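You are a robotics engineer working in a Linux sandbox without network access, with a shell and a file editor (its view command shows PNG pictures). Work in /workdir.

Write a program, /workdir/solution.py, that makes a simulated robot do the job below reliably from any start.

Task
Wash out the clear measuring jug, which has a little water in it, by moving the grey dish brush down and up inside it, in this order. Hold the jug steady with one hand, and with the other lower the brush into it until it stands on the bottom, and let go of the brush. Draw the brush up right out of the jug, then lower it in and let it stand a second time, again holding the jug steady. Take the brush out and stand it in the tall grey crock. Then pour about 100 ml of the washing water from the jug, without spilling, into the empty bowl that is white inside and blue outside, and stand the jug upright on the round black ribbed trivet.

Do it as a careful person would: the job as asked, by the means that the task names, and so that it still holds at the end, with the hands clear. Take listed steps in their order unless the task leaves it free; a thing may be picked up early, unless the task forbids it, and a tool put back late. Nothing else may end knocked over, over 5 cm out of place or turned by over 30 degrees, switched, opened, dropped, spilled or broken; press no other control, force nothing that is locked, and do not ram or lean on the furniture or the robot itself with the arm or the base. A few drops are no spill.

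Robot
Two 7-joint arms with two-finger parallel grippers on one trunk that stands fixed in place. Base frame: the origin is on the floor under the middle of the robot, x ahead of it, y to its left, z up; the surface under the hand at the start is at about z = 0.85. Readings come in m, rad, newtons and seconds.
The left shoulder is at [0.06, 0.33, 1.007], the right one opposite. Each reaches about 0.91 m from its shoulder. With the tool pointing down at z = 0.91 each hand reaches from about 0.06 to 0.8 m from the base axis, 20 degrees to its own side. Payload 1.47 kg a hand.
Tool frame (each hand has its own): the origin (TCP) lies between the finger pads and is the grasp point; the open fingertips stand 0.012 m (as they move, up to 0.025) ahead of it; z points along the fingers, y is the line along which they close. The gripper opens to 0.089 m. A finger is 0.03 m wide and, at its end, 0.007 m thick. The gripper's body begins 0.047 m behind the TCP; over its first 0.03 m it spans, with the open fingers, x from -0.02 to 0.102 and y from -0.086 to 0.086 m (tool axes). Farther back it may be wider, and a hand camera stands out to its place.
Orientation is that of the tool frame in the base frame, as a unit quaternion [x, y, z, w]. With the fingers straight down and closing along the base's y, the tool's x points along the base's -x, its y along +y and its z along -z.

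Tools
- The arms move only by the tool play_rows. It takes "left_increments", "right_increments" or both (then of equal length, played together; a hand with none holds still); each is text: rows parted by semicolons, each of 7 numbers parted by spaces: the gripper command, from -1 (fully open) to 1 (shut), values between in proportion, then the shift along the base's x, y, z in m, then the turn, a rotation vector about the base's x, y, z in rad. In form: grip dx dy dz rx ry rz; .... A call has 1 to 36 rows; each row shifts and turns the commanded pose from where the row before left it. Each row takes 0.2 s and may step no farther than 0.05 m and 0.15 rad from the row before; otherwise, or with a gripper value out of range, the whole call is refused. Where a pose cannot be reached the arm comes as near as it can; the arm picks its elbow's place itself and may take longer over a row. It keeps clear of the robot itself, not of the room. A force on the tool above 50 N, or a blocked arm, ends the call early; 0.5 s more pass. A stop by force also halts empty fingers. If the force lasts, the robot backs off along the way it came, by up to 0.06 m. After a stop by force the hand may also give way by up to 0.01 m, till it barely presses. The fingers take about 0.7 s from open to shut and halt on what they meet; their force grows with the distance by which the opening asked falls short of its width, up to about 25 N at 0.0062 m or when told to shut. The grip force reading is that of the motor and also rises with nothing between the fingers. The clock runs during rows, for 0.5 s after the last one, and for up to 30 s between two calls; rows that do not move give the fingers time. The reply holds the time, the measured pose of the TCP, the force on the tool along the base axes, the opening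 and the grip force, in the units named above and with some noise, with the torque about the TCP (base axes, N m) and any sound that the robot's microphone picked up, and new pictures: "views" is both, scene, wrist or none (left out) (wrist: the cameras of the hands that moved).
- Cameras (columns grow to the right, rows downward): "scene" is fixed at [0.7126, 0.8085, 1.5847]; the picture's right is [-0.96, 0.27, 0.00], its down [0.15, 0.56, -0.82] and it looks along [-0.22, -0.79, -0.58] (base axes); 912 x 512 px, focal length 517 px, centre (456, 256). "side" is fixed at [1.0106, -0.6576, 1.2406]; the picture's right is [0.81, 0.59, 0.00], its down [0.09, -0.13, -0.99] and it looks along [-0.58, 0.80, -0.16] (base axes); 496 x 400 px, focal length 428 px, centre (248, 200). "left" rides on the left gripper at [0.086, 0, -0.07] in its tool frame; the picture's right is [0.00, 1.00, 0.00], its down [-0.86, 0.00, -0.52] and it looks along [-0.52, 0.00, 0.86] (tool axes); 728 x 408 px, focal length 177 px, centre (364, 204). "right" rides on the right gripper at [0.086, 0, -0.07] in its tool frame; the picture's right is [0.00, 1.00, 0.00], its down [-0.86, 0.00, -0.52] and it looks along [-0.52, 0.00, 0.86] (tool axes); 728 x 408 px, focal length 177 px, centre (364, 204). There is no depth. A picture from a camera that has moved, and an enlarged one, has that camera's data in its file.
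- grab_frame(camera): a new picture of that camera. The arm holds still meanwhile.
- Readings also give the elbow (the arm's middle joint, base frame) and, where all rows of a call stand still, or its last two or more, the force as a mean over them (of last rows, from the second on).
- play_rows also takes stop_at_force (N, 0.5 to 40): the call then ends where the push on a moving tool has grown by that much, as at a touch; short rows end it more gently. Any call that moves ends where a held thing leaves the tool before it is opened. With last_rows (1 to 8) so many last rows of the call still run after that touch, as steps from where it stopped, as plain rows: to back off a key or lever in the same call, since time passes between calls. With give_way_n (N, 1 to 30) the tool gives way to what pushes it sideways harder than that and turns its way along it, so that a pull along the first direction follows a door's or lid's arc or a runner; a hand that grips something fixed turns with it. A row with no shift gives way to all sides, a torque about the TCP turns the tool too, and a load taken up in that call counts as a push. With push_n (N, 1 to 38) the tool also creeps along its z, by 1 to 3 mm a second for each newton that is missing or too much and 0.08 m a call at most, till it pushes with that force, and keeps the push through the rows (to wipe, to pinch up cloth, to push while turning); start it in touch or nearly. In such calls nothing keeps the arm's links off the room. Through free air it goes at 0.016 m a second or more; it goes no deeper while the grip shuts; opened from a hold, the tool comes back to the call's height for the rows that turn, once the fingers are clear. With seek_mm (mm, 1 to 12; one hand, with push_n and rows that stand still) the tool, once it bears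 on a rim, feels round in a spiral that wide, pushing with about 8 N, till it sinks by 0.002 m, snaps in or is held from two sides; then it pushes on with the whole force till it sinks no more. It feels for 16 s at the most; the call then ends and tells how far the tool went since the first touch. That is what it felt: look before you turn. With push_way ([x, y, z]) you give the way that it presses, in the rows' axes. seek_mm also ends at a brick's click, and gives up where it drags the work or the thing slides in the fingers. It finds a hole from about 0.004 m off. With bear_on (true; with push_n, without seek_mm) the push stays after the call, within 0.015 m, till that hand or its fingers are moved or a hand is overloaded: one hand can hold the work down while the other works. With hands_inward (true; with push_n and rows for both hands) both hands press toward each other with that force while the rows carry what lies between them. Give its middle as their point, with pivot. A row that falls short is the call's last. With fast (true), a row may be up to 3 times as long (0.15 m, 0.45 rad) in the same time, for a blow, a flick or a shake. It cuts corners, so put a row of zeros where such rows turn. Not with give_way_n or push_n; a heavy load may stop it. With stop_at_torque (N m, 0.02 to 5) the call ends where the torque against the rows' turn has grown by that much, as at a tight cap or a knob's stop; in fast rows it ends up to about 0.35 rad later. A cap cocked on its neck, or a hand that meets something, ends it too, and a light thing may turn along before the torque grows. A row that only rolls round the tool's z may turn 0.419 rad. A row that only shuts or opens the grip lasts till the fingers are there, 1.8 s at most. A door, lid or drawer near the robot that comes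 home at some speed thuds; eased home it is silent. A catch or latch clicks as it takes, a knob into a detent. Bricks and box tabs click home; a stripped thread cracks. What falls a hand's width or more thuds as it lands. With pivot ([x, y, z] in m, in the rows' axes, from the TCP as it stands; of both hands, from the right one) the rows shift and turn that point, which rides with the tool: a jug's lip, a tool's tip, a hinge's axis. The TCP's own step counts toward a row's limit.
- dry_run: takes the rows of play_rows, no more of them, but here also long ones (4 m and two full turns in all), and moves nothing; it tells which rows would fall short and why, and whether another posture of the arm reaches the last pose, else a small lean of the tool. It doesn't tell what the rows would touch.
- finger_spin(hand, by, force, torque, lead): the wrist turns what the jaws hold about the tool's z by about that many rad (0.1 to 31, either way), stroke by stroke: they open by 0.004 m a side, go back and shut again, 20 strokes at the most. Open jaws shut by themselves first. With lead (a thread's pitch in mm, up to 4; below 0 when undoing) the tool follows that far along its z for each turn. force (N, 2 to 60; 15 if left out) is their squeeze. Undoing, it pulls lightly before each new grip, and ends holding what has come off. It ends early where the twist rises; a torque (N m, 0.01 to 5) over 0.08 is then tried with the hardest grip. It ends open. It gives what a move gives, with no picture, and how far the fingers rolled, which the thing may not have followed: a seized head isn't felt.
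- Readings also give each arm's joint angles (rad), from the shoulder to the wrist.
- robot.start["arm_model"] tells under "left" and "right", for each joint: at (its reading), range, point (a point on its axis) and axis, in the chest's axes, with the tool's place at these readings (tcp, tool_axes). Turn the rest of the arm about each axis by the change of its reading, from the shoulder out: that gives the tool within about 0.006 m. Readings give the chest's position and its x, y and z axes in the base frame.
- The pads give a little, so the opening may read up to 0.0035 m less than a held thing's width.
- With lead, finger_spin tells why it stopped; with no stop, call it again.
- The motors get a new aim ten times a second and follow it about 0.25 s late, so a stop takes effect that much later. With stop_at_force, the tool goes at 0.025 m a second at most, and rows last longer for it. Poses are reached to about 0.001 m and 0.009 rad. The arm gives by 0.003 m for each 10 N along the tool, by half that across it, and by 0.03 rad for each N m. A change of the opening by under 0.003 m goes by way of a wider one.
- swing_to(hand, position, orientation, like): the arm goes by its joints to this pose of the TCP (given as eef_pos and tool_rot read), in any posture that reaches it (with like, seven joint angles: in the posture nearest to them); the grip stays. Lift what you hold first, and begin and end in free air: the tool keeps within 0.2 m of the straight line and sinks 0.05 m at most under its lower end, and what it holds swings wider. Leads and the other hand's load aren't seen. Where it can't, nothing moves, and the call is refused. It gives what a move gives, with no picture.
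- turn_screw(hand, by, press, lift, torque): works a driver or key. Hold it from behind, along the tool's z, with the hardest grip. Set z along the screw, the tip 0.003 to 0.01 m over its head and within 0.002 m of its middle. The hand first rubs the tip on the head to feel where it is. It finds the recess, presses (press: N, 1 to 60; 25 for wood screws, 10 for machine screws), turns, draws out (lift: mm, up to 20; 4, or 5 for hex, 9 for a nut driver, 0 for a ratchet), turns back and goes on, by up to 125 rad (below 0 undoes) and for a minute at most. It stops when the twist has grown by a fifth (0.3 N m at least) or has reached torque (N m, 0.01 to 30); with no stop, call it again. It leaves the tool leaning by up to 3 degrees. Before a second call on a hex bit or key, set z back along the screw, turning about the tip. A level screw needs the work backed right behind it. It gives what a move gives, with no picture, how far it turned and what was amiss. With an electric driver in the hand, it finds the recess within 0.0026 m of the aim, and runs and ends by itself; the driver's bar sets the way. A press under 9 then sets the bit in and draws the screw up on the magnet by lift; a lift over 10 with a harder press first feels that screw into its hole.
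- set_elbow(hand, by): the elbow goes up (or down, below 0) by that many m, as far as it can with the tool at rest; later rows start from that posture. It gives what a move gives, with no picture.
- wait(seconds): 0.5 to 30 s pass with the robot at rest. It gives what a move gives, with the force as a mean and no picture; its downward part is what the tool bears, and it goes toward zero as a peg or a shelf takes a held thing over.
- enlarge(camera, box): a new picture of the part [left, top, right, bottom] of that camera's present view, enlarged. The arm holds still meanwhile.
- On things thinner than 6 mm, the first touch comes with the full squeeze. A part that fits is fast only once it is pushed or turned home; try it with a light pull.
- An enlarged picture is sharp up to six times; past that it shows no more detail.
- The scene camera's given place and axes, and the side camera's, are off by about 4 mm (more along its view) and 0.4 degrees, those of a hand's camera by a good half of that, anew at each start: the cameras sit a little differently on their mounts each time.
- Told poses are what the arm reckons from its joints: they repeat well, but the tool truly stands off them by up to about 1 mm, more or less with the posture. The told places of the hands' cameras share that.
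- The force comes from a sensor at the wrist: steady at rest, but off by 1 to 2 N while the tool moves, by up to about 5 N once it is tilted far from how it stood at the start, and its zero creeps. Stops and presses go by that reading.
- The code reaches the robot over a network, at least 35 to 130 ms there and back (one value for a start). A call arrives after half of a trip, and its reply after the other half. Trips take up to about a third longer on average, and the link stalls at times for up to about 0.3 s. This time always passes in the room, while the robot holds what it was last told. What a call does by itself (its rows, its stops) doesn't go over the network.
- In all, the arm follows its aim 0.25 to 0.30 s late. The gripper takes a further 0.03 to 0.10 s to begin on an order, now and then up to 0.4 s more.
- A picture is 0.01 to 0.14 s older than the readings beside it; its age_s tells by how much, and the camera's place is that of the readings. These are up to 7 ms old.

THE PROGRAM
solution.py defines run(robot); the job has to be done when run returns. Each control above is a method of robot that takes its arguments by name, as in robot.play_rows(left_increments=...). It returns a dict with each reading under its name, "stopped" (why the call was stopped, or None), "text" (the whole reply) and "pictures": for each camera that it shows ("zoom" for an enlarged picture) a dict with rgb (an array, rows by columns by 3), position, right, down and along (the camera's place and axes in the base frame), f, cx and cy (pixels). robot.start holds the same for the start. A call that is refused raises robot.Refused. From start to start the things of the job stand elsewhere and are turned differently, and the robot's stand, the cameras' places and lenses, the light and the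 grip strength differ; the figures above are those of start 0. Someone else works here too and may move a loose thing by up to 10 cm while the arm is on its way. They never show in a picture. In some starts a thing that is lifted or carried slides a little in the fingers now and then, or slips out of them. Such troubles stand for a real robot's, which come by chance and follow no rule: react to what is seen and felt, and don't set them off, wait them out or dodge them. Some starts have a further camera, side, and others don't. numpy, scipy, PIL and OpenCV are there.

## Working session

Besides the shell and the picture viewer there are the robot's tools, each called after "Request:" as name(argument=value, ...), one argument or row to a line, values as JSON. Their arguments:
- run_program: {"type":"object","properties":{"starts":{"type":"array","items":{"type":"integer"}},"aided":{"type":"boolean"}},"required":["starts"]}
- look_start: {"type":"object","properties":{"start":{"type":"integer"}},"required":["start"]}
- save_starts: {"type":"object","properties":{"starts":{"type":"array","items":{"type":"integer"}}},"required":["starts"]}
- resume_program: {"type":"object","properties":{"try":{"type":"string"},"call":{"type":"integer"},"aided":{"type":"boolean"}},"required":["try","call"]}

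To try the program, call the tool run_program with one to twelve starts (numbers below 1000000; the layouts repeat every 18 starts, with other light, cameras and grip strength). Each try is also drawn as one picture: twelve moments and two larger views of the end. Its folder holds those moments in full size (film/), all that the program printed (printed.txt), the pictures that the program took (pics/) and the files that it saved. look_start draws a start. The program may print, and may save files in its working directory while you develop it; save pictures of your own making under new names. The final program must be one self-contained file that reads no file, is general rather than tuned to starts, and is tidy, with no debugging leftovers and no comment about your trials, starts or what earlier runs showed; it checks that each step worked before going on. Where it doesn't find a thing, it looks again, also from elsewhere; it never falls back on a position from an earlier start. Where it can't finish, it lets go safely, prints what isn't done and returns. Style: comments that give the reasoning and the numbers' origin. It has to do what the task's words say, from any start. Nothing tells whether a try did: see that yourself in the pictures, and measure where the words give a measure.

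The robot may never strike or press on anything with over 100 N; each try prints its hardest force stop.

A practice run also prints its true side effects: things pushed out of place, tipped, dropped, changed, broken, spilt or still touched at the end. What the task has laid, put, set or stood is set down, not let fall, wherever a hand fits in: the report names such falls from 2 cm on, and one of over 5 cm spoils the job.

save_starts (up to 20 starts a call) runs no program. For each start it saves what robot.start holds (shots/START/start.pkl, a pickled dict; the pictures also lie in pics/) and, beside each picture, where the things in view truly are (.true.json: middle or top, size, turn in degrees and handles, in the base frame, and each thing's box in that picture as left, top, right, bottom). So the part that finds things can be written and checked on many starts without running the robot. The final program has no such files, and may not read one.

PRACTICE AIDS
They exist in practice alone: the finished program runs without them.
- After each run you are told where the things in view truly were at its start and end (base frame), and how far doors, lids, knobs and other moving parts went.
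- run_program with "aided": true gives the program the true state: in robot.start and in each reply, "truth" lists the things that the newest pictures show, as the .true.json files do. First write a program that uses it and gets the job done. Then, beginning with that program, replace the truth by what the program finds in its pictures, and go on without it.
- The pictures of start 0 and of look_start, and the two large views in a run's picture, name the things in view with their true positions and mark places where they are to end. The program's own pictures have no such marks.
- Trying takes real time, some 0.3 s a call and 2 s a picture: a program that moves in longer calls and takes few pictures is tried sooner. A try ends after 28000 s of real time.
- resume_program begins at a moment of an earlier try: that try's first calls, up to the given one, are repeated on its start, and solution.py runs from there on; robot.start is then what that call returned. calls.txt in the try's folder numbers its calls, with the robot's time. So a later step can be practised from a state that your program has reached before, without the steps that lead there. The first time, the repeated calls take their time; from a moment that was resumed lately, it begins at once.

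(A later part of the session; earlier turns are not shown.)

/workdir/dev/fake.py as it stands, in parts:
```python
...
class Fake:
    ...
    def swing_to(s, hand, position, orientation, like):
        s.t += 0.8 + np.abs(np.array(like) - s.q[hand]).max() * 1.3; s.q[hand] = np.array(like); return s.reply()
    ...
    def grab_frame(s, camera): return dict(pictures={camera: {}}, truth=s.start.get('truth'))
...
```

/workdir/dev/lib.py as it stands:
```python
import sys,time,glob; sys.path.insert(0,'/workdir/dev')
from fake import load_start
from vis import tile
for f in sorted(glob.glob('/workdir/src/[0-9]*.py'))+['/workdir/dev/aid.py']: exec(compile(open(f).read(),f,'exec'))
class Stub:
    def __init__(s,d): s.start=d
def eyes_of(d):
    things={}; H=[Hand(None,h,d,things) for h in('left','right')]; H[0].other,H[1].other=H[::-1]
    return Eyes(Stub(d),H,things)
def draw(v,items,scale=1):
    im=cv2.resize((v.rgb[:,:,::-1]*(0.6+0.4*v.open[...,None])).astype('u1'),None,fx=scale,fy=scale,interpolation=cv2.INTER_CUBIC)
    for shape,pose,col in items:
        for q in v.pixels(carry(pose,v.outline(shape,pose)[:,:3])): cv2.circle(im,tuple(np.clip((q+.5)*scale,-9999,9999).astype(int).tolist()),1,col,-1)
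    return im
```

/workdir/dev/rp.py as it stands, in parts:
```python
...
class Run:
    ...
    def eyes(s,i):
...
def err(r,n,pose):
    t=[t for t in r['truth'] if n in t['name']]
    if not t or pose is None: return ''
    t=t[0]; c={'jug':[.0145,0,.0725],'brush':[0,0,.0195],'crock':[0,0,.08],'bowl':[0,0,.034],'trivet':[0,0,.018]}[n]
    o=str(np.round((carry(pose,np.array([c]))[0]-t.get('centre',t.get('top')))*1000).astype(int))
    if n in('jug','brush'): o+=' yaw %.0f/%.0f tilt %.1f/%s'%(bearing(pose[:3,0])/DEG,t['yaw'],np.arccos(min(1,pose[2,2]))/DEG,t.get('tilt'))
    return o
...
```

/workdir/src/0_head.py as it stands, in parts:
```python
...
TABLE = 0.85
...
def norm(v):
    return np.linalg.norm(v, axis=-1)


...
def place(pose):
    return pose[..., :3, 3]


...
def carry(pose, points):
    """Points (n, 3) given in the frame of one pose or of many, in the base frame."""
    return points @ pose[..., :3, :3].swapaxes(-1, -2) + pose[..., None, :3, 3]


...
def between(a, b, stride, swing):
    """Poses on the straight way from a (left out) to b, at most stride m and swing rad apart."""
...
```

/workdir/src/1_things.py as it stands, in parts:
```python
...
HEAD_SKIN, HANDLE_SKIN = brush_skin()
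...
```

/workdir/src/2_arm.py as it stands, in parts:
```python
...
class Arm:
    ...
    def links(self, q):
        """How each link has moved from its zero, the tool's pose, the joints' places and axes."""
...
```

Request:
run_program(
  starts=[54,65,68,3,70,71,74,78,79,84,86,88],
  aided=true,
)

```text
start 54: the program ran to its end; ended at 245 s after 169 calls; force stops 0; side effects: none; picture: runs/015_start54/film.png
truly, at the start (base frame, m): measuring jug middle [0.5, 0.108, 0.922], turned 22.0 degrees; dish brush middle [0.36, -0.149, 0.87], turned 95.0 degrees; utensil crock middle [0.647, -0.206, 0.93], turned -36.0 degrees; cereal bowl middle [0.415, 0.343, 0.884], turned 108.0 degrees; trivet top [0.791, 0.246, 0.868], turned 66.0 degrees
truly, at the end (base frame, m): measuring jug middle [0.779, 0.25, 0.94], turned 150.0 degrees; dish brush middle [0.66, -0.188, 0.976], turned -119.0 degrees; utensil crock middle [0.647, -0.206, 0.93], turned -36.0 degrees; cereal bowl middle [0.415, 0.343, 0.884], turned 108.0 degrees; trivet top [0.791, 0.246, 0.868], turned 66.0 degrees
truly, parts that move: left hot plate heat dial turns from 210 (shut) to 0 (open) degrees: 210 at the start, 210 to 210 on the way, 210 at the end
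Done: the bowl holds about 98 ml.
real 1081 s, cpu 46 s

start 65: the program ran to its end; ended at 216 s after 127 calls; force stops 0; side effects: none; picture: runs/015_start65/film.png
truly, at the start (base frame, m): measuring jug middle [0.46, 0.053, 0.922], turned -146.0 degrees; dish brush middle [0.361, -0.311, 0.87], turned -177.0 degrees; utensil crock middle [0.54, -0.124, 0.93], turned 89.0 degrees; cereal bowl middle [0.262, 0.264, 0.884], turned 10.0 degrees; trivet top [0.751, 0.22, 0.868], turned 108.0 degrees
truly, at the end (base frame, m): measuring jug middle [0.46, 0.052, 0.922], turned -145.0 degrees; dish brush middle [0.509, -0.216, 0.866], turned -39.0 degrees; utensil crock middle [0.553, -0.159, 0.93], turned 112.0 degrees; cereal bowl middle [0.262, 0.264, 0.884], turned 10.0 degrees; trivet top [0.751, 0.22, 0.868], turned 108.0 degrees
truly, parts that move: left hot plate heat dial turns from 210 (shut) to 0 (open) degrees: 210 at the start, 210 to 210 on the way, 210 at the end
Trying to stand the brush in the crock: the brush does not stand in the crock.
Trying to stand the brush in the crock: the right hand cannot get to the brush.
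Trying to stand the brush in the crock: the right hand cannot get to the brush.
Trying to stand the brush in the crock: the right hand cannot get to the brush.
Trying to stand the brush in the crock: the right hand cannot get to the brush.
Not done: stand the brush in the crock; pour 100 ml into the bowl; stand the jug on the trivet.
real 499 s, cpu 71 s

start 68: the program ran to its end; ended at 232 s after 151 calls; force stops 0; side effects: none; picture: runs/015_start68/film.png
truly, at the start (base frame, m): measuring jug middle [0.471, 0.174, 0.922], turned -114.0 degrees; dish brush middle [0.439, -0.155, 0.87], turned 118.0 degrees; utensil crock middle [0.628, -0.238, 0.93], turned 103.0 degrees; cereal bowl middle [0.406, 0.489, 0.884], turned -149.0 degrees; trivet top [0.897, 0.194, 0.868], turned -83.0 degrees
truly, at the end (base frame, m): measuring jug middle [0.886, 0.203, 0.94], turned 147.0 degrees; dish brush middle [0.641, -0.218, 0.977], turned -118.0 degrees; utensil crock middle [0.628, -0.238, 0.93], turned 103.0 degrees; cereal bowl middle [0.406, 0.489, 0.884], turned -149.0 degrees; trivet top [0.897, 0.194, 0.868], turned -83.0 degrees
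truly, parts that move: left hot plate heat dial turns from 210 (shut) to 0 (open) degrees: 210 at the start, 210 to 210 on the way, 210 at the end
Done: the bowl holds about 98 ml.
real 844 s, cpu 41 s

start 3: the program ran to its end; ended at 238 s after 165 calls; force stops 0; side effects: none; picture: runs/015_start3/film.png
truly, at the start (base frame, m): measuring jug middle [0.553, 0.144, 0.922], turned 89.0 degrees; dish brush middle [0.403, -0.129, 0.87], turned -77.0 degrees; utensil crock middle [0.639, -0.154, 0.93], turned 158.0 degrees; cereal bowl middle [0.467, 0.468, 0.884], turned 23.0 degrees; trivet top [0.787, 0.141, 0.868], turned -179.0 degrees
truly, at the end (base frame, m): measuring jug middle [0.773, 0.146, 0.94], turned 166.0 degrees; dish brush middle [0.651, -0.174, 0.977], turned 121.0 degrees; utensil crock middle [0.639, -0.154, 0.93], turned 158.0 degrees; cereal bowl middle [0.467, 0.468, 0.884], turned 23.0 degrees; trivet top [0.787, 0.141, 0.868], turned -179.0 degrees
truly, parts that move: left hot plate heat dial turns from 210 (shut) to 0 (open) degrees: 210 at the start, 210 to 210 on the way, 210 at the end
Done: the bowl holds about 95 ml.
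real 1056 s, cpu 42 s

start 70: the program ran to its end; ended at 241 s after 172 calls; force stops 0; side effects: none; picture: runs/015_start70/film.png
truly, at the start (base frame, m): measuring jug middle [0.585, 0.048, 0.922], turned 2.0 degrees; dish brush middle [0.36, -0.095, 0.87], turned 78.0 degrees; utensil crock middle [0.561, -0.12, 0.93], turned -148.0 degrees; cereal bowl middle [0.327, 0.3, 0.884], turned -128.0 degrees; trivet top [0.743, 0.298, 0.868], turned -16.0 degrees
truly, at the end (base frame, m): measuring jug middle [0.754, 0.309, 0.94], turned 45.0 degrees; dish brush middle [0.578, -0.139, 0.977], turned 135.0 degrees; utensil crock middle [0.561, -0.12, 0.93], turned -148.0 degrees; cereal bowl middle [0.327, 0.3, 0.884], turned -128.0 degrees; trivet top [0.743, 0.298, 0.868], turned -16.0 degrees
truly, parts that move: left hot plate heat dial turns from 210 (shut) to 0 (open) degrees: 210 at the start, 210 to 210 on the way, 210 at the end
Trying to stand the brush in the jug: the right hand cannot get to the jug.
Done: the bowl holds about 95 ml.
real 1081 s, cpu 50 s

start 71: the program ran to its end; ended at 256 s after 183 calls; force stops 0; side effects: none; picture: runs/015_start71/film.png
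truly, at the start (base frame, m): measuring jug middle [0.592, 0.079, 0.922], turned -22.0 degrees; dish brush middle [0.456, -0.174, 0.87], turned -85.0 degrees; utensil crock middle [0.652, -0.138, 0.93], turned 90.0 degrees; cereal bowl middle [0.372, 0.121, 0.884], turned 95.0 degrees; trivet top [0.847, 0.139, 0.868], turned 114.0 degrees
truly, at the end (base frame, m): measuring jug middle [0.83, 0.143, 0.94], turned 165.0 degrees; dish brush middle [0.672, -0.126, 0.977], turned -148.0 degrees; utensil crock middle [0.652, -0.138, 0.93], turned 90.0 degrees; cereal bowl middle [0.372, 0.121, 0.884], turned 95.0 degrees; trivet top [0.847, 0.139, 0.868], turned 114.0 degrees
Done: the bowl holds about 98 ml.
real 1095 s, cpu 51 s

start 74: the program ran to its end; ended at 271 s after 186 calls; force stops 0; side effects: none; picture: runs/015_start74/film.png
truly, at the start (base frame, m): measuring jug middle [0.521, 0.037, 0.922], turned 179.0 degrees; dish brush middle [0.441, -0.163, 0.87], turned -111.0 degrees; utensil crock middle [0.639, -0.131, 0.93], turned -130.0 degrees; cereal bowl middle [0.567, 0.266, 0.884], turned 81.0 degrees; trivet top [0.821, 0.179, 0.868], turned 164.0 degrees
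truly, at the end (base frame, m): measuring jug middle [0.805, 0.18, 0.94], turned 165.0 degrees; dish brush middle [0.66, -0.127, 0.976], turned -164.0 degrees; utensil crock middle [0.639, -0.131, 0.93], turned -130.0 degrees; cereal bowl middle [0.567, 0.266, 0.884], turned 81.0 degrees; trivet top [0.821, 0.179, 0.868], turned 164.0 degrees
Done: the bowl holds about 99 ml.
real 1107 s, cpu 59 s

start 78: the program ran to its end; ended at 231 s after 166 calls; force stops 0; side effects: none; picture: runs/015_start78/film.png
truly, at the start (base frame, m): measuring jug middle [0.486, 0.01, 0.922], turned -8.0 degrees; dish brush middle [0.446, -0.253, 0.87], turned 82.0 degrees; utensil crock middle [0.664, -0.169, 0.93], turned 108.0 degrees; cereal bowl middle [0.407, 0.375, 0.884], turned -116.0 degrees; trivet top [0.829, 0.171, 0.868], turned 51.0 degrees
truly, at the end (base frame, m): measuring jug middle [0.804, 0.176, 0.94], turned 165.0 degrees; dish brush middle [0.675, -0.15, 0.976], turned -119.0 degrees; utensil crock middle [0.664, -0.169, 0.93], turned 108.0 degrees; cereal bowl middle [0.407, 0.375, 0.884], turned -116.0 degrees; trivet top [0.829, 0.171, 0.868], turned 51.0 degrees
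Done: the bowl holds about 101 ml.
real 994 s, cpu 45 s

start 79: the program ran to its end; ended at 259 s after 179 calls; force stops 0; side effects: none; picture: runs/015_start79/film.png
truly, at the start (base frame, m): measuring jug middle [0.355, 0.133, 0.922], turned -44.0 degrees; dish brush middle [0.286, -0.147, 0.87], turned 92.0 degrees; utensil crock middle [0.543, -0.212, 0.93], turned 121.0 degrees; cereal bowl middle [0.344, 0.471, 0.884], turned 1.0 degrees; trivet top [0.821, 0.28, 0.868], turned 0.0 degrees
truly, at the end (base frame, m): measuring jug middle [0.807, 0.279, 0.94], turned 178.0 degrees; dish brush middle [0.522, -0.214, 0.976], turned 27.0 degrees; utensil crock middle [0.543, -0.212, 0.93], turned 121.0 degrees; cereal bowl middle [0.344, 0.471, 0.884], turned 1.0 degrees; trivet top [0.821, 0.28, 0.868], turned 0.0 degrees
Trying to stand the brush in the crock: the right hand cannot get to the brush.
Trying to stand the brush in the crock: the right hand cannot get to the brush.
Trying to stand the brush in the crock: the right hand cannot get to the brush.
Done: the bowl holds about 94 ml.
real 977 s, cpu 54 s

start 84: the program ran to its end; ended at 251 s after 172 calls; force stops 0; side effects: none; picture: runs/015_start84/film.png
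truly, at the start (base frame, m): measuring jug middle [0.642, 0.051, 0.922], turned -15.0 degrees; dish brush middle [0.411, -0.014, 0.87], turned -80.0 degrees; utensil crock middle [0.645, -0.188, 0.93], turned 162.0 degrees; cereal bowl middle [0.579, 0.326, 0.884], turned 91.0 degrees; trivet top [0.857, 0.166, 0.868], turned 83.0 degrees
truly, at the end (base frame, m): measuring jug middle [0.852, 0.181, 0.94], turned 75.0 degrees; dish brush middle [0.665, -0.178, 0.976], turned -146.0 degrees; utensil crock middle [0.645, -0.188, 0.93], turned 162.0 degrees; cereal bowl middle [0.579, 0.326, 0.884], turned 91.0 degrees; trivet top [0.857, 0.166, 0.868], turned 83.0 degrees
truly, parts that move: left hot plate heat dial turns from 210 (shut) to 0 (open) degrees: 210 at the start, 210 to 210 on the way, 210 at the end
Done: the bowl holds about 103 ml.
real 1069 s, cpu 45 s

start 86: the program ran to its end; ended at 217 s after 151 calls; force stops 0; side effects: none; picture: runs/015_start86/film.png
truly, at the start (base frame, m): measuring jug middle [0.471, 0.174, 0.922], turned -114.0 degrees; dish brush middle [0.439, -0.155, 0.87], turned 118.0 degrees; utensil crock middle [0.628, -0.238, 0.93], turned 103.0 degrees; cereal bowl middle [0.406, 0.489, 0.884], turned -149.0 degrees; trivet top [0.897, 0.194, 0.868], turned -83.0 degrees
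truly, at the end (base frame, m): measuring jug middle [0.887, 0.204, 0.94], turned 148.0 degrees; dish brush middle [0.645, -0.229, 0.975], turned -148.0 degrees; utensil crock middle [0.628, -0.238, 0.93], turned 103.0 degrees; cereal bowl middle [0.406, 0.489, 0.884], turned -149.0 degrees; trivet top [0.897, 0.194, 0.868], turned -83.0 degrees
truly, parts that move: left hot plate heat dial turns from 210 (shut) to 0 (open) degrees: 210 at the start, 210 to 210 on the way, 210 at the end; kitchen scale tare button slides from 0 (shut) to 2 (open) mm: -0 at the start, -0 to -0 on the way, -0 at the end
Done: the bowl holds about 96 ml.
real 958 s, cpu 42 s

start 88: the program ran to its end; ended at 235 s after 168 calls; force stops 0; side effects: none; picture: runs/015_start88/film.png
truly, at the start (base frame, m): measuring jug middle [0.585, 0.048, 0.922], turned 2.0 degrees; dish brush middle [0.36, -0.095, 0.87], turned 78.0 degrees; utensil crock middle [0.561, -0.12, 0.93], turned -148.0 degrees; cereal bowl middle [0.327, 0.3, 0.884], turned -128.0 degrees; trivet top [0.743, 0.298, 0.868], turned -16.0 degrees
truly, at the end (base frame, m): measuring jug middle [0.753, 0.309, 0.94], turned 44.0 degrees; dish brush middle [0.574, -0.141, 0.977], turned 120.0 degrees; utensil crock middle [0.561, -0.12, 0.93], turned -148.0 degrees; cereal bowl middle [0.327, 0.3, 0.884], turned -128.0 degrees; trivet top [0.743, 0.298, 0.868], turned -16.0 degrees
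truly, parts that move: left hot plate heat dial turns from 210 (shut) to 0 (open) degrees: 210 at the start, 210 to 210 on the way, 210 at the end
Done: the bowl holds about 97 ml.
real 1077 s, cpu 51 s
```

View /workdir/runs/015_start65/film.png

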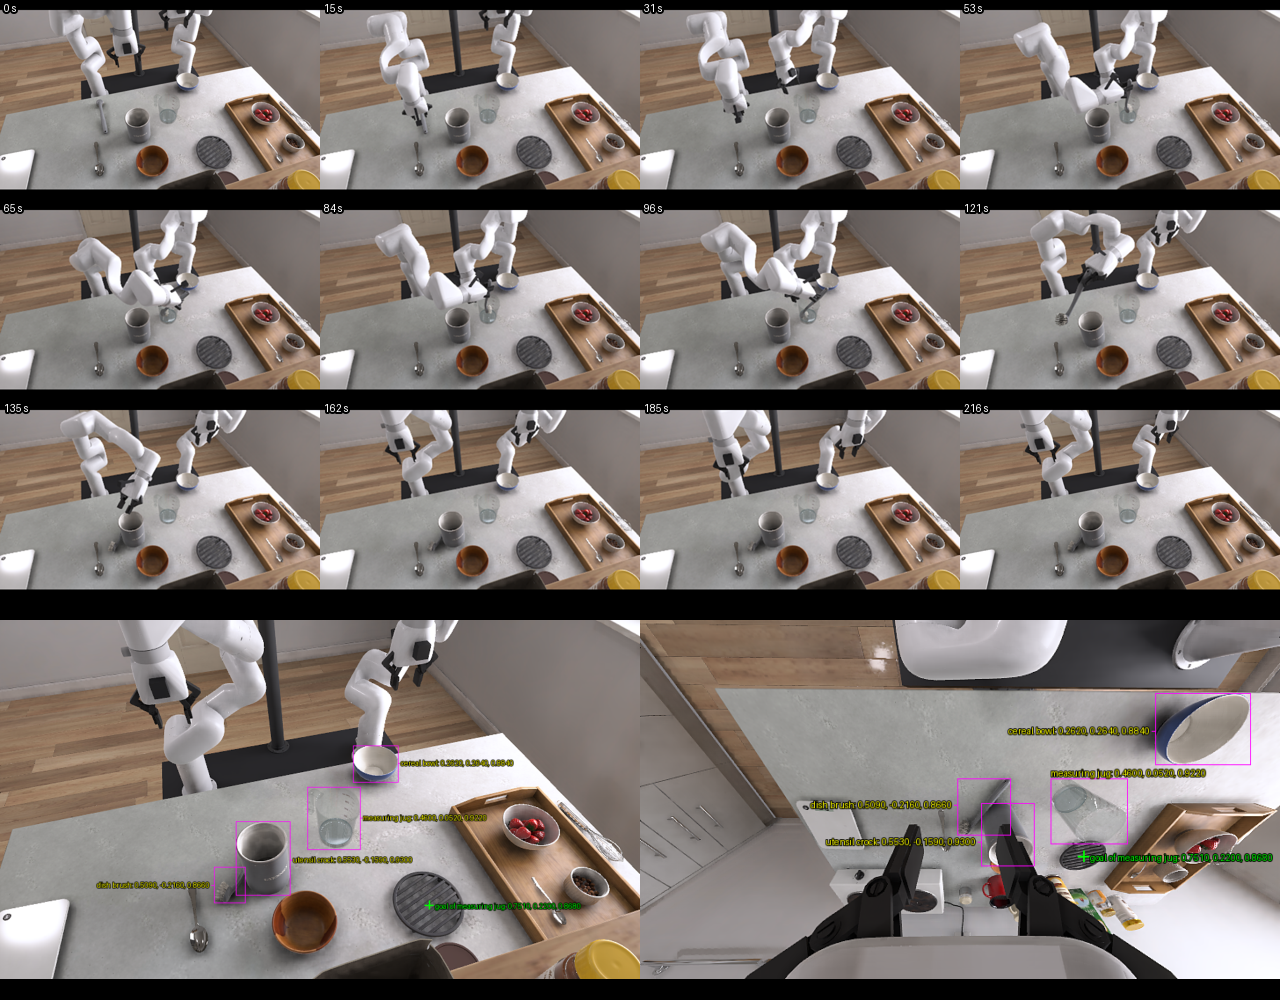

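```bash
cd /workdir; grep -n -A22 'put_brush_away>stand_brush>touch' runs/015_start65/log.txt | cut -c1-210; head -14 runs/015_start54/log.txt | grep -v 'swing \|off' | cut -c1-120
```

```text
75:132.6 play_rows put_brush_away>stand_brush>touch_down>move gaps 0.0575 0.0248 F [-0.2, 0.2, 0.1] [0.1, -2.2, -1.2] stopped in row 4 (right hand): the force on the tool changed by as much as was asked; the co
76-134.0 play_rows put_brush_away>stand_brush>let_go>set_gap gaps 0.0575 0.05 F [-0.2, 0.3, 0.0] [-0.3, -0.2, -0.6]  
77-135.2 play_rows put_brush_away>stand_brush>back_off>move gaps 0.0575 0.05 F [-0.1, 0.1, 0.0] [-0.6, -0.2, -1.0]  
78-136.8 wait put_brush_away>stand_brush gaps 0.0575 0.05 F [0.0, 0.1, -0.2] [-0.7, -0.2, -0.8]  
79-   swing [0.62, -0.02, 0.11, 1.96, -0.98, 1.41, 2.08] [-0.32, -0.5, 0.49, 1.65, -0.24, 1.57, 2.13]
80-   off [-0.01, -0.01, 0.0, 0.0, 0.01, -0.0, -0.01]
81-138.8 swing_to put_brush_away>park>travel gaps 0.0575 0.05 F [0.0, 0.3, -0.3] [-0.3, 0.0, -0.6]  
82-   swing [-0.32, -0.51, 0.49, 1.66, -0.23, 1.57, 2.13] [-1.63, -1.05, 0.49, 1.7, 0.6, 2.33, 2.21]
83-   off [0.03, 0.01, 0.0, 0.01, -0.01, -0.02, 0.03]
84-141.1 swing_to put_brush_away>park>travel gaps 0.0575 0.05 F [-0.1, 0.2, 0.0] [0.2, -0.4, -0.2]  
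85-   look 15 standing_brush ['crock'] ['scene', 'left', 'right'] 1.4s None
86-   look 16 locate ['brush'] ['scene', 'left', 'right', 'scene', 'left', 'right'] 18.3s None
87-162.5 play_rows recover>set_gap gaps 0.0575 0.058 F [-0.1, -0.1, 0.0] [-0.4, -0.2, -0.4]  
88-163.3 play_rows recover>park>move gaps 0.0575 0.058 F [-0.1, -0.1, 0.0] [-0.3, -0.2, -0.4]  
89-   look 17 locate ['brush'] ['scene', 'left', 'right'] 6.3s None
90-171.0 play_rows put_brush_away>take_brush>set_gap gaps 0.0575 0.05 F [-0.2, 0.1, 0.0] [-0.5, 0.1, -0.2]  
91-172.2 play_rows recover>set_gap gaps 0.0575 0.058 F [-0.1, 0.0, -0.1] [-0.3, -0.1, -0.1]  
92-174.6 play_rows recover>park>move gaps 0.0575 0.058 F [-0.2, 0.1, -0.1] [-0.2, 0.0, -0.3]  
93-176.2 play_rows recover>park>move gaps 0.0575 0.058 F [0.0, 0.1, -0.1] [-0.3, -0.2, -0.4]  
94-   look 18 locate ['brush'] ['scene', 'left', 'right'] 6.5s None
95-185.0 play_rows put_brush_away>take_brush>set_gap gaps 0.0575 0.05 F [-0.1, 0.3, 0.1] [-0.2, 0.0, -0.6]  
96-186.2 play_rows recover>set_gap gaps 0.0575 0.058 F [-0.1, 0.2, -0.1] [-0.4, -0.2, -0.4]  
97-187.8 play_rows recover>park>move gaps 0.0575 0.058 F [0.0, 0.1, -0.1] [-0.4, 0.1, -0.7]  
   look 0 survey [['crock', 'bowl', 'trivet', 'jug', 'brush']] ['scene', 'left', 'right'] 8.0s None
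   look 1 locate ['brush'] ['scene', 'left', 'right'] 1.4s None
11.5 play_rows wash>take_brush>set_gap gaps 0.0888 0.05 F [-0.5, -0.4, -0.1] [-0.3, 0.0, 0.1]  
16.8 swing_to wash>take_brush>reach_lying_brush>travel gaps 0.0888 0.05 F [-0.3, -0.2, -0.3] [-0.3, -0.1, 0.2]  
   look 2 locate ['brush'] ['scene', 'left', 'right'] 1.5s None
19.7 play_rows wash>take_brush>reach_lying_brush>close_in>move gaps 0.0888 0.05 F [-0.1, -0.3, 0.0] [-0.1, 0.0, 0.2]  
24.4 play_rows wash>take_brush>reach_lying_brush>close_in>feel_way_to>move gaps 0.0888 0.05 F [-0.1, -0.2, -0.2] [-0.5, 
   look 3 near_last_place ['brush'] ['scene', 'left', 'right'] 1.5s pose
27.5 play_rows wash>take_brush>take>grip>set_gap gaps 0.0888 0.0248 F [-0.2, -0.4, -0.4] [-0.3, -0.1, 0.3]  
29.4 play_rows wash>take_brush>move gaps 0.0888 0.0248 F [-0.2, 0.0, -0.1] [-0.2, 0.0, -0.5]  
   look 4 locate ['jug'] ['scene', 'left'] 0.7s None
```

```bash
cd /workdir/dev; export OMP_NUM_THREADS=1; sed -n 47,75p ../runs/015_start65/log.txt | cut -c1-190; python3 - <<'E'
from rp import *
R=Run('015_start65')
for i in range(9,15):
    r=R.rec[i]; print(i,r['name'],r['args'][:1],[(t['name'][-5:],t['centre'],t['yaw'],t.get('tilt')) for t in r['truth'] if 'brush' in t['name'] or 'crock' in t['name']], 'believed', err(r,'brush',r['things']['brush']))
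E
R=.2 python3 rp.py 015_start65 11 12 13
```

```text
89.1 play_rows wash>stand_brush>touch_down>move gaps 0.022 0.0253 F [-0.2, -0.1, -0.3] [-0.1, 0.9, -0.4] stopped in row 6 (right hand): the force on the tool changed by as much as was asked;
90.3 play_rows wash>stand_brush>let_go>set_gap gaps 0.022 0.0495 F [-0.2, -0.1, -0.1] [-0.2, -0.1, -0.4]  
91.5 play_rows wash>stand_brush>back_off>move gaps 0.022 0.0495 F [-0.3, 0.1, -0.1] [-0.4, 0.1, 0.0]  
93.1 wait wash>stand_brush gaps 0.022 0.0495 F [-0.3, 0.0, -0.2] [0.0, 0.1, -0.1]  
   look 10 standing_brush ['jug'] ['scene', 'left', 'right'] 1.9s pose
96.4 play_rows put_brush_away>take_brush>reach_standing_brush>move gaps 0.022 0.0495 F [-0.5, 0.2, -0.2] [-0.1, -0.1, -0.3]  
99.8 play_rows put_brush_away>take_brush>reach_standing_brush>feel_way_to>move gaps 0.022 0.0495 F [-0.2, -0.2, -0.2] [0.0, -0.1, 0.0]  
101.2 play_rows put_brush_away>take_brush>take>grip>set_gap gaps 0.022 0.0248 F [-0.2, -0.1, -0.1] [0.0, -0.3, -0.2]  
104.8 play_rows put_brush_away>take_brush>move gaps 0.022 0.0248 F [-0.3, 0.2, -0.4] [0.0, -0.2, -1.1]  
106.2 play_rows put_brush_away>free_jug>let_go>set_gap gaps 0.0575 0.0248 F [-0.1, 0.0, -0.4] [0.0, -0.1, -1.0]  
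107.4 play_rows put_brush_away>free_jug>back_off>move gaps 0.0575 0.0248 F [0.2, 0.3, -0.4] [-0.1, 0.1, -1.1]  
   swing [0.81, -0.08, 0.18, 1.98, -0.36, 1.26, -1.44] [1.6, -0.93, -0.51, 1.74, -0.5, 2.2, -2.18]
   off [-0.04, 0.02, 0.0, 0.0, 0.02, -0.02, -0.03]
109.4 swing_to put_brush_away>park>travel gaps 0.0575 0.0248 F [0.2, 0.3, -0.3] [-0.1, -0.1, -0.9]  
   look 11 locate ['crock'] ['scene', 'left'] 0.3s None
   swing [-0.15, 0.07, 0.48, 1.71, 1.43, 1.47, -1.78] [0.27, 0.17, 0.12, 1.27, -0.24, 1.93, 0.18]
   off [-0.06, -0.0, 0.07, 0.0, -0.01, -0.0, 0.0]
114.4 swing_to put_brush_away>stand_brush>bring_brush_over>travel gaps 0.0575 0.0248 F [0.0, -0.1, 0.0] [-0.2, 0.1, -1.1]  
   swing [0.21, 0.16, 0.19, 1.27, -0.26, 1.93, 0.18] [0.83, 0.21, 0.12, 1.49, -1.43, 1.9, 1.72]
   off [-0.03, 0.0, 0.03, -0.01, -0.0, 0.01, -0.01]
117.2 swing_to put_brush_away>stand_brush>bring_brush_over>travel gaps 0.0575 0.0248 F [0.0, 0.2, -0.1] [-0.6, 0.0, -1.4]  
   look 12 locate ['crock'] ['scene', 'left'] 0.3s None
118.7 play_rows put_brush_away>stand_brush>bring_brush_over>move gaps 0.0575 0.0248 F [0.0, 0.0, 0.0] [-0.5, -0.1, -1.2]  
   look 13 load ['right'] ['scene', 'left', 'right'] 1.4s None
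121.1 play_rows put_brush_away>stand_brush>bring_brush_over>move gaps 0.0575 0.0248 F [0.0, 0.1, -0.1] [-0.5, -0.1, -1.3]  
128.2 play_rows put_brush_away>stand_brush>feel_way_to>move gaps 0.0575 0.0248 F [-0.4, 0.1, 0.1] [-0.5, -0.3, -1.3]  
   look 14 locate ['crock'] ['scene'] 0.2s None
131.2 play_rows put_brush_away>stand_brush>move gaps 0.0575 0.0248 F [-0.1, 0.0, -0.1] [0.6, -1.1, -1.4]  
132.6 play_rows put_brush_away>stand_brush>touch_down>move gaps 0.0575 0.0248 F [-0.2, 0.2, 0.1] [0.1, -2.2, -1.2] stopped in row 4 (right hand): the force on the tool changed by as much as 
9 load ['right'] [('crock', [0.54, -0.124, 0.93], 89.0, 0), ('brush', [0.475, 0.056, 1.176], 60.0, 93)] believed [-2 -3  3] yaw 85/60 tilt 93.3/93
10 standing_brush ['jug'] [('crock', [0.54, -0.124, 0.93], 89.0, 0), ('brush', [0.471, 0.086, 0.968], -89.0, 59)] believed [1 0 3] yaw -89/-89 tilt 58.8/59
11 locate ['crock'] [('crock', [0.54, -0.124, 0.93], 89.0, 0), ('brush', [0.474, 0.053, 1.18], 60.0, 94)] believed [-2 -2 -1] yaw 87/60 tilt 92.6/94
12 locate ['crock'] [('crock', [0.553, -0.159, 0.93], 112.0, 0), ('brush', [0.568, -0.168, 1.216], -55.0, 144)] believed [-30  49 -22] yaw -80/-55 tilt 92.9/144
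13 load ['right'] [('crock', [0.553, -0.159, 0.93], 112.0, 0), ('brush', [0.58, -0.203, 1.216], -55.0, 144)] believed [-30  49 -22] yaw -73/-55 tilt 93.0/144
14 locate ['crock'] [('crock', [0.553, -0.159, 0.93], 112.0, 0), ('brush', [0.581, -0.203, 1.054], -55.0, 144)] believed [-30  49 -22] yaw -72/-55 tilt 93.2/144
11 locate crock 0.3s 0.51 x10 2/2  [-1 -1  0] 
12 locate crock 0.2s 0.51 x3 2/2  [-1  0  0] 
13 load brush 1.5s None None [-30  49 -22] yaw -73/-55 tilt 93.0/144 | before [-30  49 -22] yaw -73/-55 tilt 93.0/144
```

View /workdir/view/z.png

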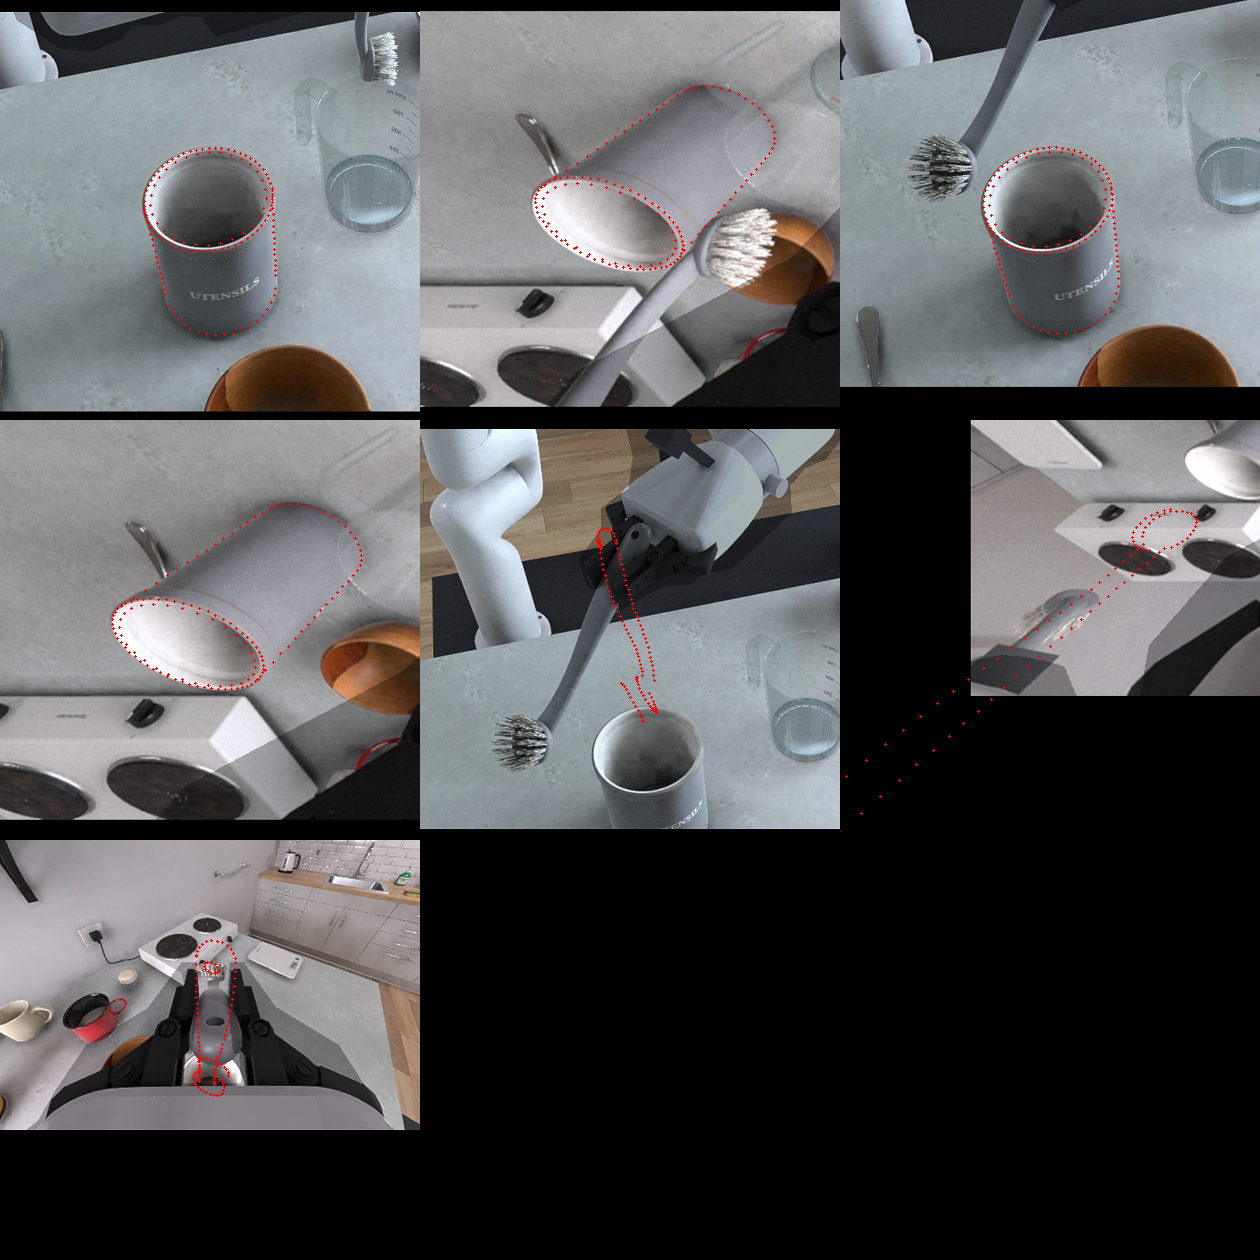

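```bash
cd /workdir/dev; export OMP_NUM_THREADS=1; python3 - <<'E'
from rp import *
R=Run('015_start65'); e,r=R.eyes(11); h=e.hands['right']; c=place(e.things['crock'])
for a,b in (([-0.15, 0.07, 0.48, 1.71, 1.43, 1.47, -1.78],[0.27, 0.17, 0.12, 1.27, -0.24, 1.93, 0.18]),([-0.15, 0.07, 0.48, 1.71, 1.43, 1.47, -1.78],[0.21, 0.16, 0.19, 1.27, -0.26, 1.93, 0.18]),([0.21, 0.16, 0.19, 1.27, -0.26, 1.93, 0.18],[0.8, 0.21, 0.15, 1.48, -1.43, 1.91, 1.71])):
    T=h.arm.links(np.linspace(a,b,9))[1]; H=carry(T@h.hold,HEAD_SKIN)
    print('tcp z',np.round(T[:,2,3]-TABLE,3)); print(' head low',np.round(H[...,2].min(1)-TABLE,3)); print(' from crock',np.round(norm((H.mean(1)-c)[:,:2]),3))
    print(' off line',np.round(norm(place(T)-np.linspace(place(T[0]),place(T[-1]),9)),3))
E
grep -n 'swing' ../runs/015_start65/calls.txt | sed -n 5,12p
python3 - <<'E'
# swing durations against the largest joint change
import glob,re,numpy as np,ast
out=[]
for f in glob.glob('/workdir/runs/01[235]_*/log.txt'):
    L=open(f).read().split('\n'); t=None
    for k,l in enumerate(L):
        if l.startswith('   swing') and k and L[k-1][:1].isdigit() and 'swing_to' in L[k-1] and L[k+2].split()[2]==L[k-1].split()[2]:
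            a,b=[np.array(ast.literal_eval(x)) for x in re.findall(r'\[.*?\]',l)]
            out.append((round(abs(a-b).max(),2),round(float(L[k+2].split()[0])-float(L[k-1].split()[0]),1)))
o=np.array(sorted(out)); p=np.polyfit(o[:,0],o[:,1],1); res=o[:,1]-np.polyval(p,o[:,0]); print(len(o),p,res.std(),o[abs(res)>.4].tolist())
E
```

```text
tcp z [0.408 0.379 0.35  0.323 0.301 0.287 0.282 0.289 0.307]
 head low [0.204 0.179 0.169 0.176 0.199 0.23  0.256 0.273 0.281]
 from crock [0.2   0.175 0.16  0.166 0.188 0.215 0.236 0.249 0.25 ]
 off line [0.    0.036 0.062 0.077 0.082 0.077 0.061 0.035 0.   ]
tcp z [0.408 0.379 0.35  0.324 0.302 0.289 0.286 0.294 0.313]
 head low [0.204 0.179 0.169 0.177 0.2   0.232 0.258 0.275 0.285]
 from crock [0.2   0.175 0.16  0.166 0.188 0.215 0.238 0.25  0.252]
 off line [0.    0.037 0.063 0.079 0.084 0.078 0.062 0.036 0.   ]
tcp z [0.313 0.312 0.317 0.326 0.34  0.358 0.379 0.402 0.427]
 head low [0.285 0.268 0.248 0.227 0.209 0.197 0.194 0.202 0.223]
 from crock [0.252 0.241 0.225 0.204 0.177 0.143 0.102 0.056 0.005]
 off line [0.    0.022 0.038 0.048 0.052 0.049 0.04  0.023 0.   ]
66:66 109.4 s swing_to
69:69 114.4 s swing_to
70:70 117.2 s swing_to
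85:85 138.8 s swing_to
86:86 141.1 s swing_to
117:117 199.9 s swing_to
118:118 202.3 s swing_to
131 [1.36874804 0.81259067] 0.5761657264150692 [[0.34, 2.1], [0.36, 2.0], [0.57, 3.5], [0.72, 2.7], [0.76, 3.0], [0.81, 2.5], [0.91, 2.5], [0.95, 2.6], [0.99, 3.8], [1.02, 3.2], [1.05, 1.5], [1.14, 1.6], [1.14, 1.7], [1.17, 2.0], [1.2, 3.9], [1.21, 3.6], [1.23, 1.7], [1.29, 1.7], [1.33, 4.1], [1.42, 4.0], [1.43, 4.0], [1.46, 4.1], [1.51, 4.7], [1.54, 2.4], [1.54, 4.5], [1.57, 4.1], [1.63, 2.6], [1.68, 2.6], [1.75, 2.7], [1.75, 3.8], [1.82, 2.8], [2.26, 1.8], [2.35, 5.2]]
```

```bash
cd /workdir; cat > solution.py <<'E'
def run(robot):
    o = robot.start; print(o['text'][-700:])
    r = robot.grab_frame(camera='scene')
    print([(t['name'], t['centre'], t['yaw'], t.get('tilt')) for t in r.get('truth', []) if 'brush' in t['name'] or 'crock' in t['name']])
E
cd dev; export OMP_NUM_THREADS=1; python3 - <<'E'
from rp import *
R=Run('015_start65'); e,r=R.eyes(11); h=e.hands['right']; c=place(e.things['crock'])
for a,b in (([-0.15, 0.07, 0.48, 1.71, 1.43, 1.47, -1.78],[0.21, 0.16, 0.19, 1.27, -0.26, 1.93, 0.18]),([0.21, 0.16, 0.19, 1.27, -0.26, 1.93, 0.18],[0.8, 0.21, 0.15, 1.48, -1.43, 1.91, 1.71])):
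    T=h.arm.links(np.linspace(a,b,9))[1]; H=carry(T@h.hold,HEAD_SKIN); print('joint head xy',np.round((H.mean(1)-c)[:,:2],2).tolist())
    T=np.array([T[0]]+between(T[0],T[-1],.04,.3)); H=carry(T@h.hold,HEAD_SKIN)
    print('cart head low',np.round(H[...,2].min(1)-TABLE,3)); print(' from crock',np.round(norm((H.mean(1)-c)[:,:2]),3))
E
```

```text
joint head xy [[-0.07, 0.19], [-0.11, 0.13], [-0.14, 0.07], [-0.17, 0.01], [-0.18, -0.04], [-0.2, -0.08], [-0.21, -0.11], [-0.22, -0.12], [-0.22, -0.12]]
cart head low [0.204 0.193 0.193 0.202 0.218 0.239 0.258 0.274 0.285]
 from crock [0.2   0.148 0.123 0.134 0.165 0.198 0.226 0.244 0.252]
joint head xy [[-0.22, -0.12], [-0.22, -0.11], [-0.21, -0.09], [-0.19, -0.08], [-0.16, -0.07], [-0.13, -0.06], [-0.09, -0.05], [-0.05, -0.03], [-0.0, -0.0]]
cart head low [0.285 0.259 0.234 0.215 0.205 0.207 0.223]
 from crock [0.252 0.228 0.195 0.155 0.108 0.056 0.005]
```

Request:
resume_program(
  try="015_start65",
  call=69,
  aided=true,
)

```text
start 65: the program ran to its end; ended at 115 s after 1 calls; force stops 0; side effects: dish brush is still touched; picture: runs/016_start65/film.png
truly, at the start (base frame, m): measuring jug middle [0.46, 0.053, 0.922], turned -146.0 degrees; dish brush middle [0.361, -0.311, 0.87], turned -177.0 degrees; utensil crock middle [0.54, -0.124, 0.93], turned 89.0 degrees; cereal bowl middle [0.262, 0.264, 0.884], turned 10.0 degrees; trivet top [0.751, 0.22, 0.868], turned 108.0 degrees
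truly, at the end (base frame, m): measuring jug middle [0.46, 0.052, 0.922], turned -145.0 degrees; dish brush middle [0.441, -0.246, 1.104], turned -154.0 degrees; utensil crock middle [0.553, -0.159, 0.93], turned 112.0 degrees; cereal bowl middle [0.262, 0.264, 0.884], turned 10.0 degrees; trivet top [0.751, 0.22, 0.868], turned 108.0 degrees; tablespoon middle [0.62, -0.355, 0.859], turned 4.0 degrees; wooden bowl middle [0.73, -0.1, 0.882], turned -90.0 degrees
truly, parts that move: left hot plate heat dial turns from 210 (shut) to 0 (open) degrees: 210 at the start, 210 to 210 on the way, 210 at the end
4]
left_tool_rot: [0.0, 1.0, 0.0, -0.001]
left_wrist_force: [0.0, -0.1, 0.0]
left_wrist_torque: [0.03, -0.01, 0.01]
left_finger_gap: 0.0575
left_finger_force: 0.1
left_joint angles: [1.56, -0.906, -0.508, 1.737, -0.485, 2.187, -2.206]
left_elbow: [0.0831, 0.5329, 1.2239]
right_eef_pos: [0.4986, -0.2208, 1.1601]
right_tool_rot: [0.985, 0.076, -0.074, 0.134]
right_wrist_force: [-0.2, 0.1, -1.1]
right_wrist_torque: [0.01, -0.06, 0.02]
right_finger_gap: 0.0248
right_finger_force: 27.7
right_joint angles: [0.209, 0.164, 0.192, 1.272, -0.255, 1.929, 0.185]
right_elbow: [0.154, -0.3001, 1.2881]
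chest position: [-0.0001, -0.0001, 1.007]
chest axes: [[1.0, 0.0, 0.0], [0.0, 1.0, 0.0], [0.0, 0.0, 1.0]]
[('dish brush', [0.441, -0.246, 1.104], -154.0, 52), ('utensil crock', [0.553, -0.159, 0.93], 112.0, 0)]
```

```bash
cd /workdir/dev; export OMP_NUM_THREADS=1; ls ../runs/016_start65 ../runs/016_start65/film; python3 - <<'E'
from rp import *
R=Run('015_start65'); e,r=R.eyes(11); h=e.hands['right']; c=place(e.things['crock'])
a,b=np.array([-0.15, 0.07, 0.48, 1.71, 1.43, 1.47, -1.78]),np.array([0.21, 0.16, 0.19, 1.27, -0.26, 1.93, 0.18])
def show(n,Q):
    T=h.arm.links(Q)[1]; H=carry(T@h.hold,HEAD_SKIN); print(n,'tcp z',np.round(T[:,2,3]-TABLE,2),'\n  head low',np.round(H[...,2].min(1)-TABLE,2),'\n  from crock',np.round(norm((H.mean(1)-c)[:,:2]),2))
show('same rate',np.array([a+np.clip(b-a,-s,s) for s in np.linspace(0,1.2,13)]))
L=np.array([0.27, 0.17, 0.12, 1.27, -0.24, 1.93, 0.18]); T=h.arm.links(L)[1]
open('../solution.py','w').write(f'''
def run(robot):
    print(robot.grab_frame(camera='scene')['text'][:60])
    o = robot.swing_to(hand='right', position={place(T).tolist()}, orientation={Rotation.from_matrix(T[:3,:3]).as_quat().tolist()}, like={L.tolist()})
    print([l for l in o['text'].split('\\n') if not l.startswith(('left', 'chest'))])
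''')
E
```

```text
../runs/016_start65:
calls.txt
film
film.png
pics
printed.txt
solution.py

../runs/016_start65/film:
00_0s.png
01_15s.png
02_22s.png
03_37s.png
04_53s.png
05_58s.png
06_71s.png
07_78s.png
08_90s.png
09_105s.png
10_114s.png
11_115s.png
same rate tcp z [0.41 0.39 0.41 0.41 0.42 0.42 0.4  0.38 0.36 0.35 0.33 0.32 0.31] 
  head low [0.2  0.19 0.2  0.22 0.23 0.24 0.23 0.24 0.24 0.25 0.26 0.27 0.28] 
  from crock [0.2  0.19 0.18 0.17 0.18 0.17 0.17 0.17 0.18 0.19 0.2  0.22 0.23]
```

Request:
resume_program(
  try="015_start65",
  call=68,
  aided=true,
)

```text
start 65: the program ran to its end; ended at 114 s after 2 calls; force stops 0; side effects: dish brush is still touched; picture: runs/017_start65/film.png
truly, at the start (base frame, m): measuring jug middle [0.46, 0.053, 0.922], turned -146.0 degrees; dish brush middle [0.361, -0.311, 0.87], turned -177.0 degrees; utensil crock middle [0.54, -0.124, 0.93], turned 89.0 degrees; cereal bowl middle [0.262, 0.264, 0.884], turned 10.0 degrees; trivet top [0.751, 0.22, 0.868], turned 108.0 degrees
truly, at the end (base frame, m): measuring jug middle [0.46, 0.052, 0.922], turned -145.0 degrees; dish brush middle [0.438, -0.245, 1.106], turned -157.0 degrees; utensil crock middle [0.549, -0.157, 0.93], turned 112.0 degrees; cereal bowl middle [0.262, 0.264, 0.884], turned 10.0 degrees; trivet top [0.751, 0.22, 0.868], turned 108.0 degrees; tablespoon middle [0.62, -0.355, 0.859], turned 4.0 degrees; wooden bowl middle [0.73, -0.1, 0.882], turned -90.0 degrees
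truly, parts that move: left hot plate heat dial turns from 210 (shut) to 0 (open) degrees: 210 at the start, 210 to 210 on the way, 210 at the end
taken
['clock: 113.5', 'right_eef_pos: [0.4988, -0.2202, 1.1575]', 'right_tool_rot: [0.985, 0.074, -0.078, 0.133]', 'right_wrist_force: [-0.4, -0.3, -1.1]', 'right_wrist_torque: [0.05, -0.1, 0.02]', 'right_finger_gap: 0.0248', 'right_finger_force: 28.1', 'right_joint angles: [0.246, 0.169, 0.148, 1.271, -0.243, 1.93, 0.183]', 'right_elbow: [0.1561, -0.298, 1.287]']
```

```bash
cd /workdir; ls runs/017_start65/film; cat runs/017_start65/calls.txt | tail -4
```

```text
00_0s.png
01_15s.png
02_22s.png
03_37s.png
04_44s.png
05_58s.png
06_65s.png
07_78s.png
08_84s.png
09_96s.png
10_105s.png
11_114s.png
67 109.4 s enlarge
68 109.5 s enlarge
69 109.6 s grab_frame
70 113.5 s swing_to
```

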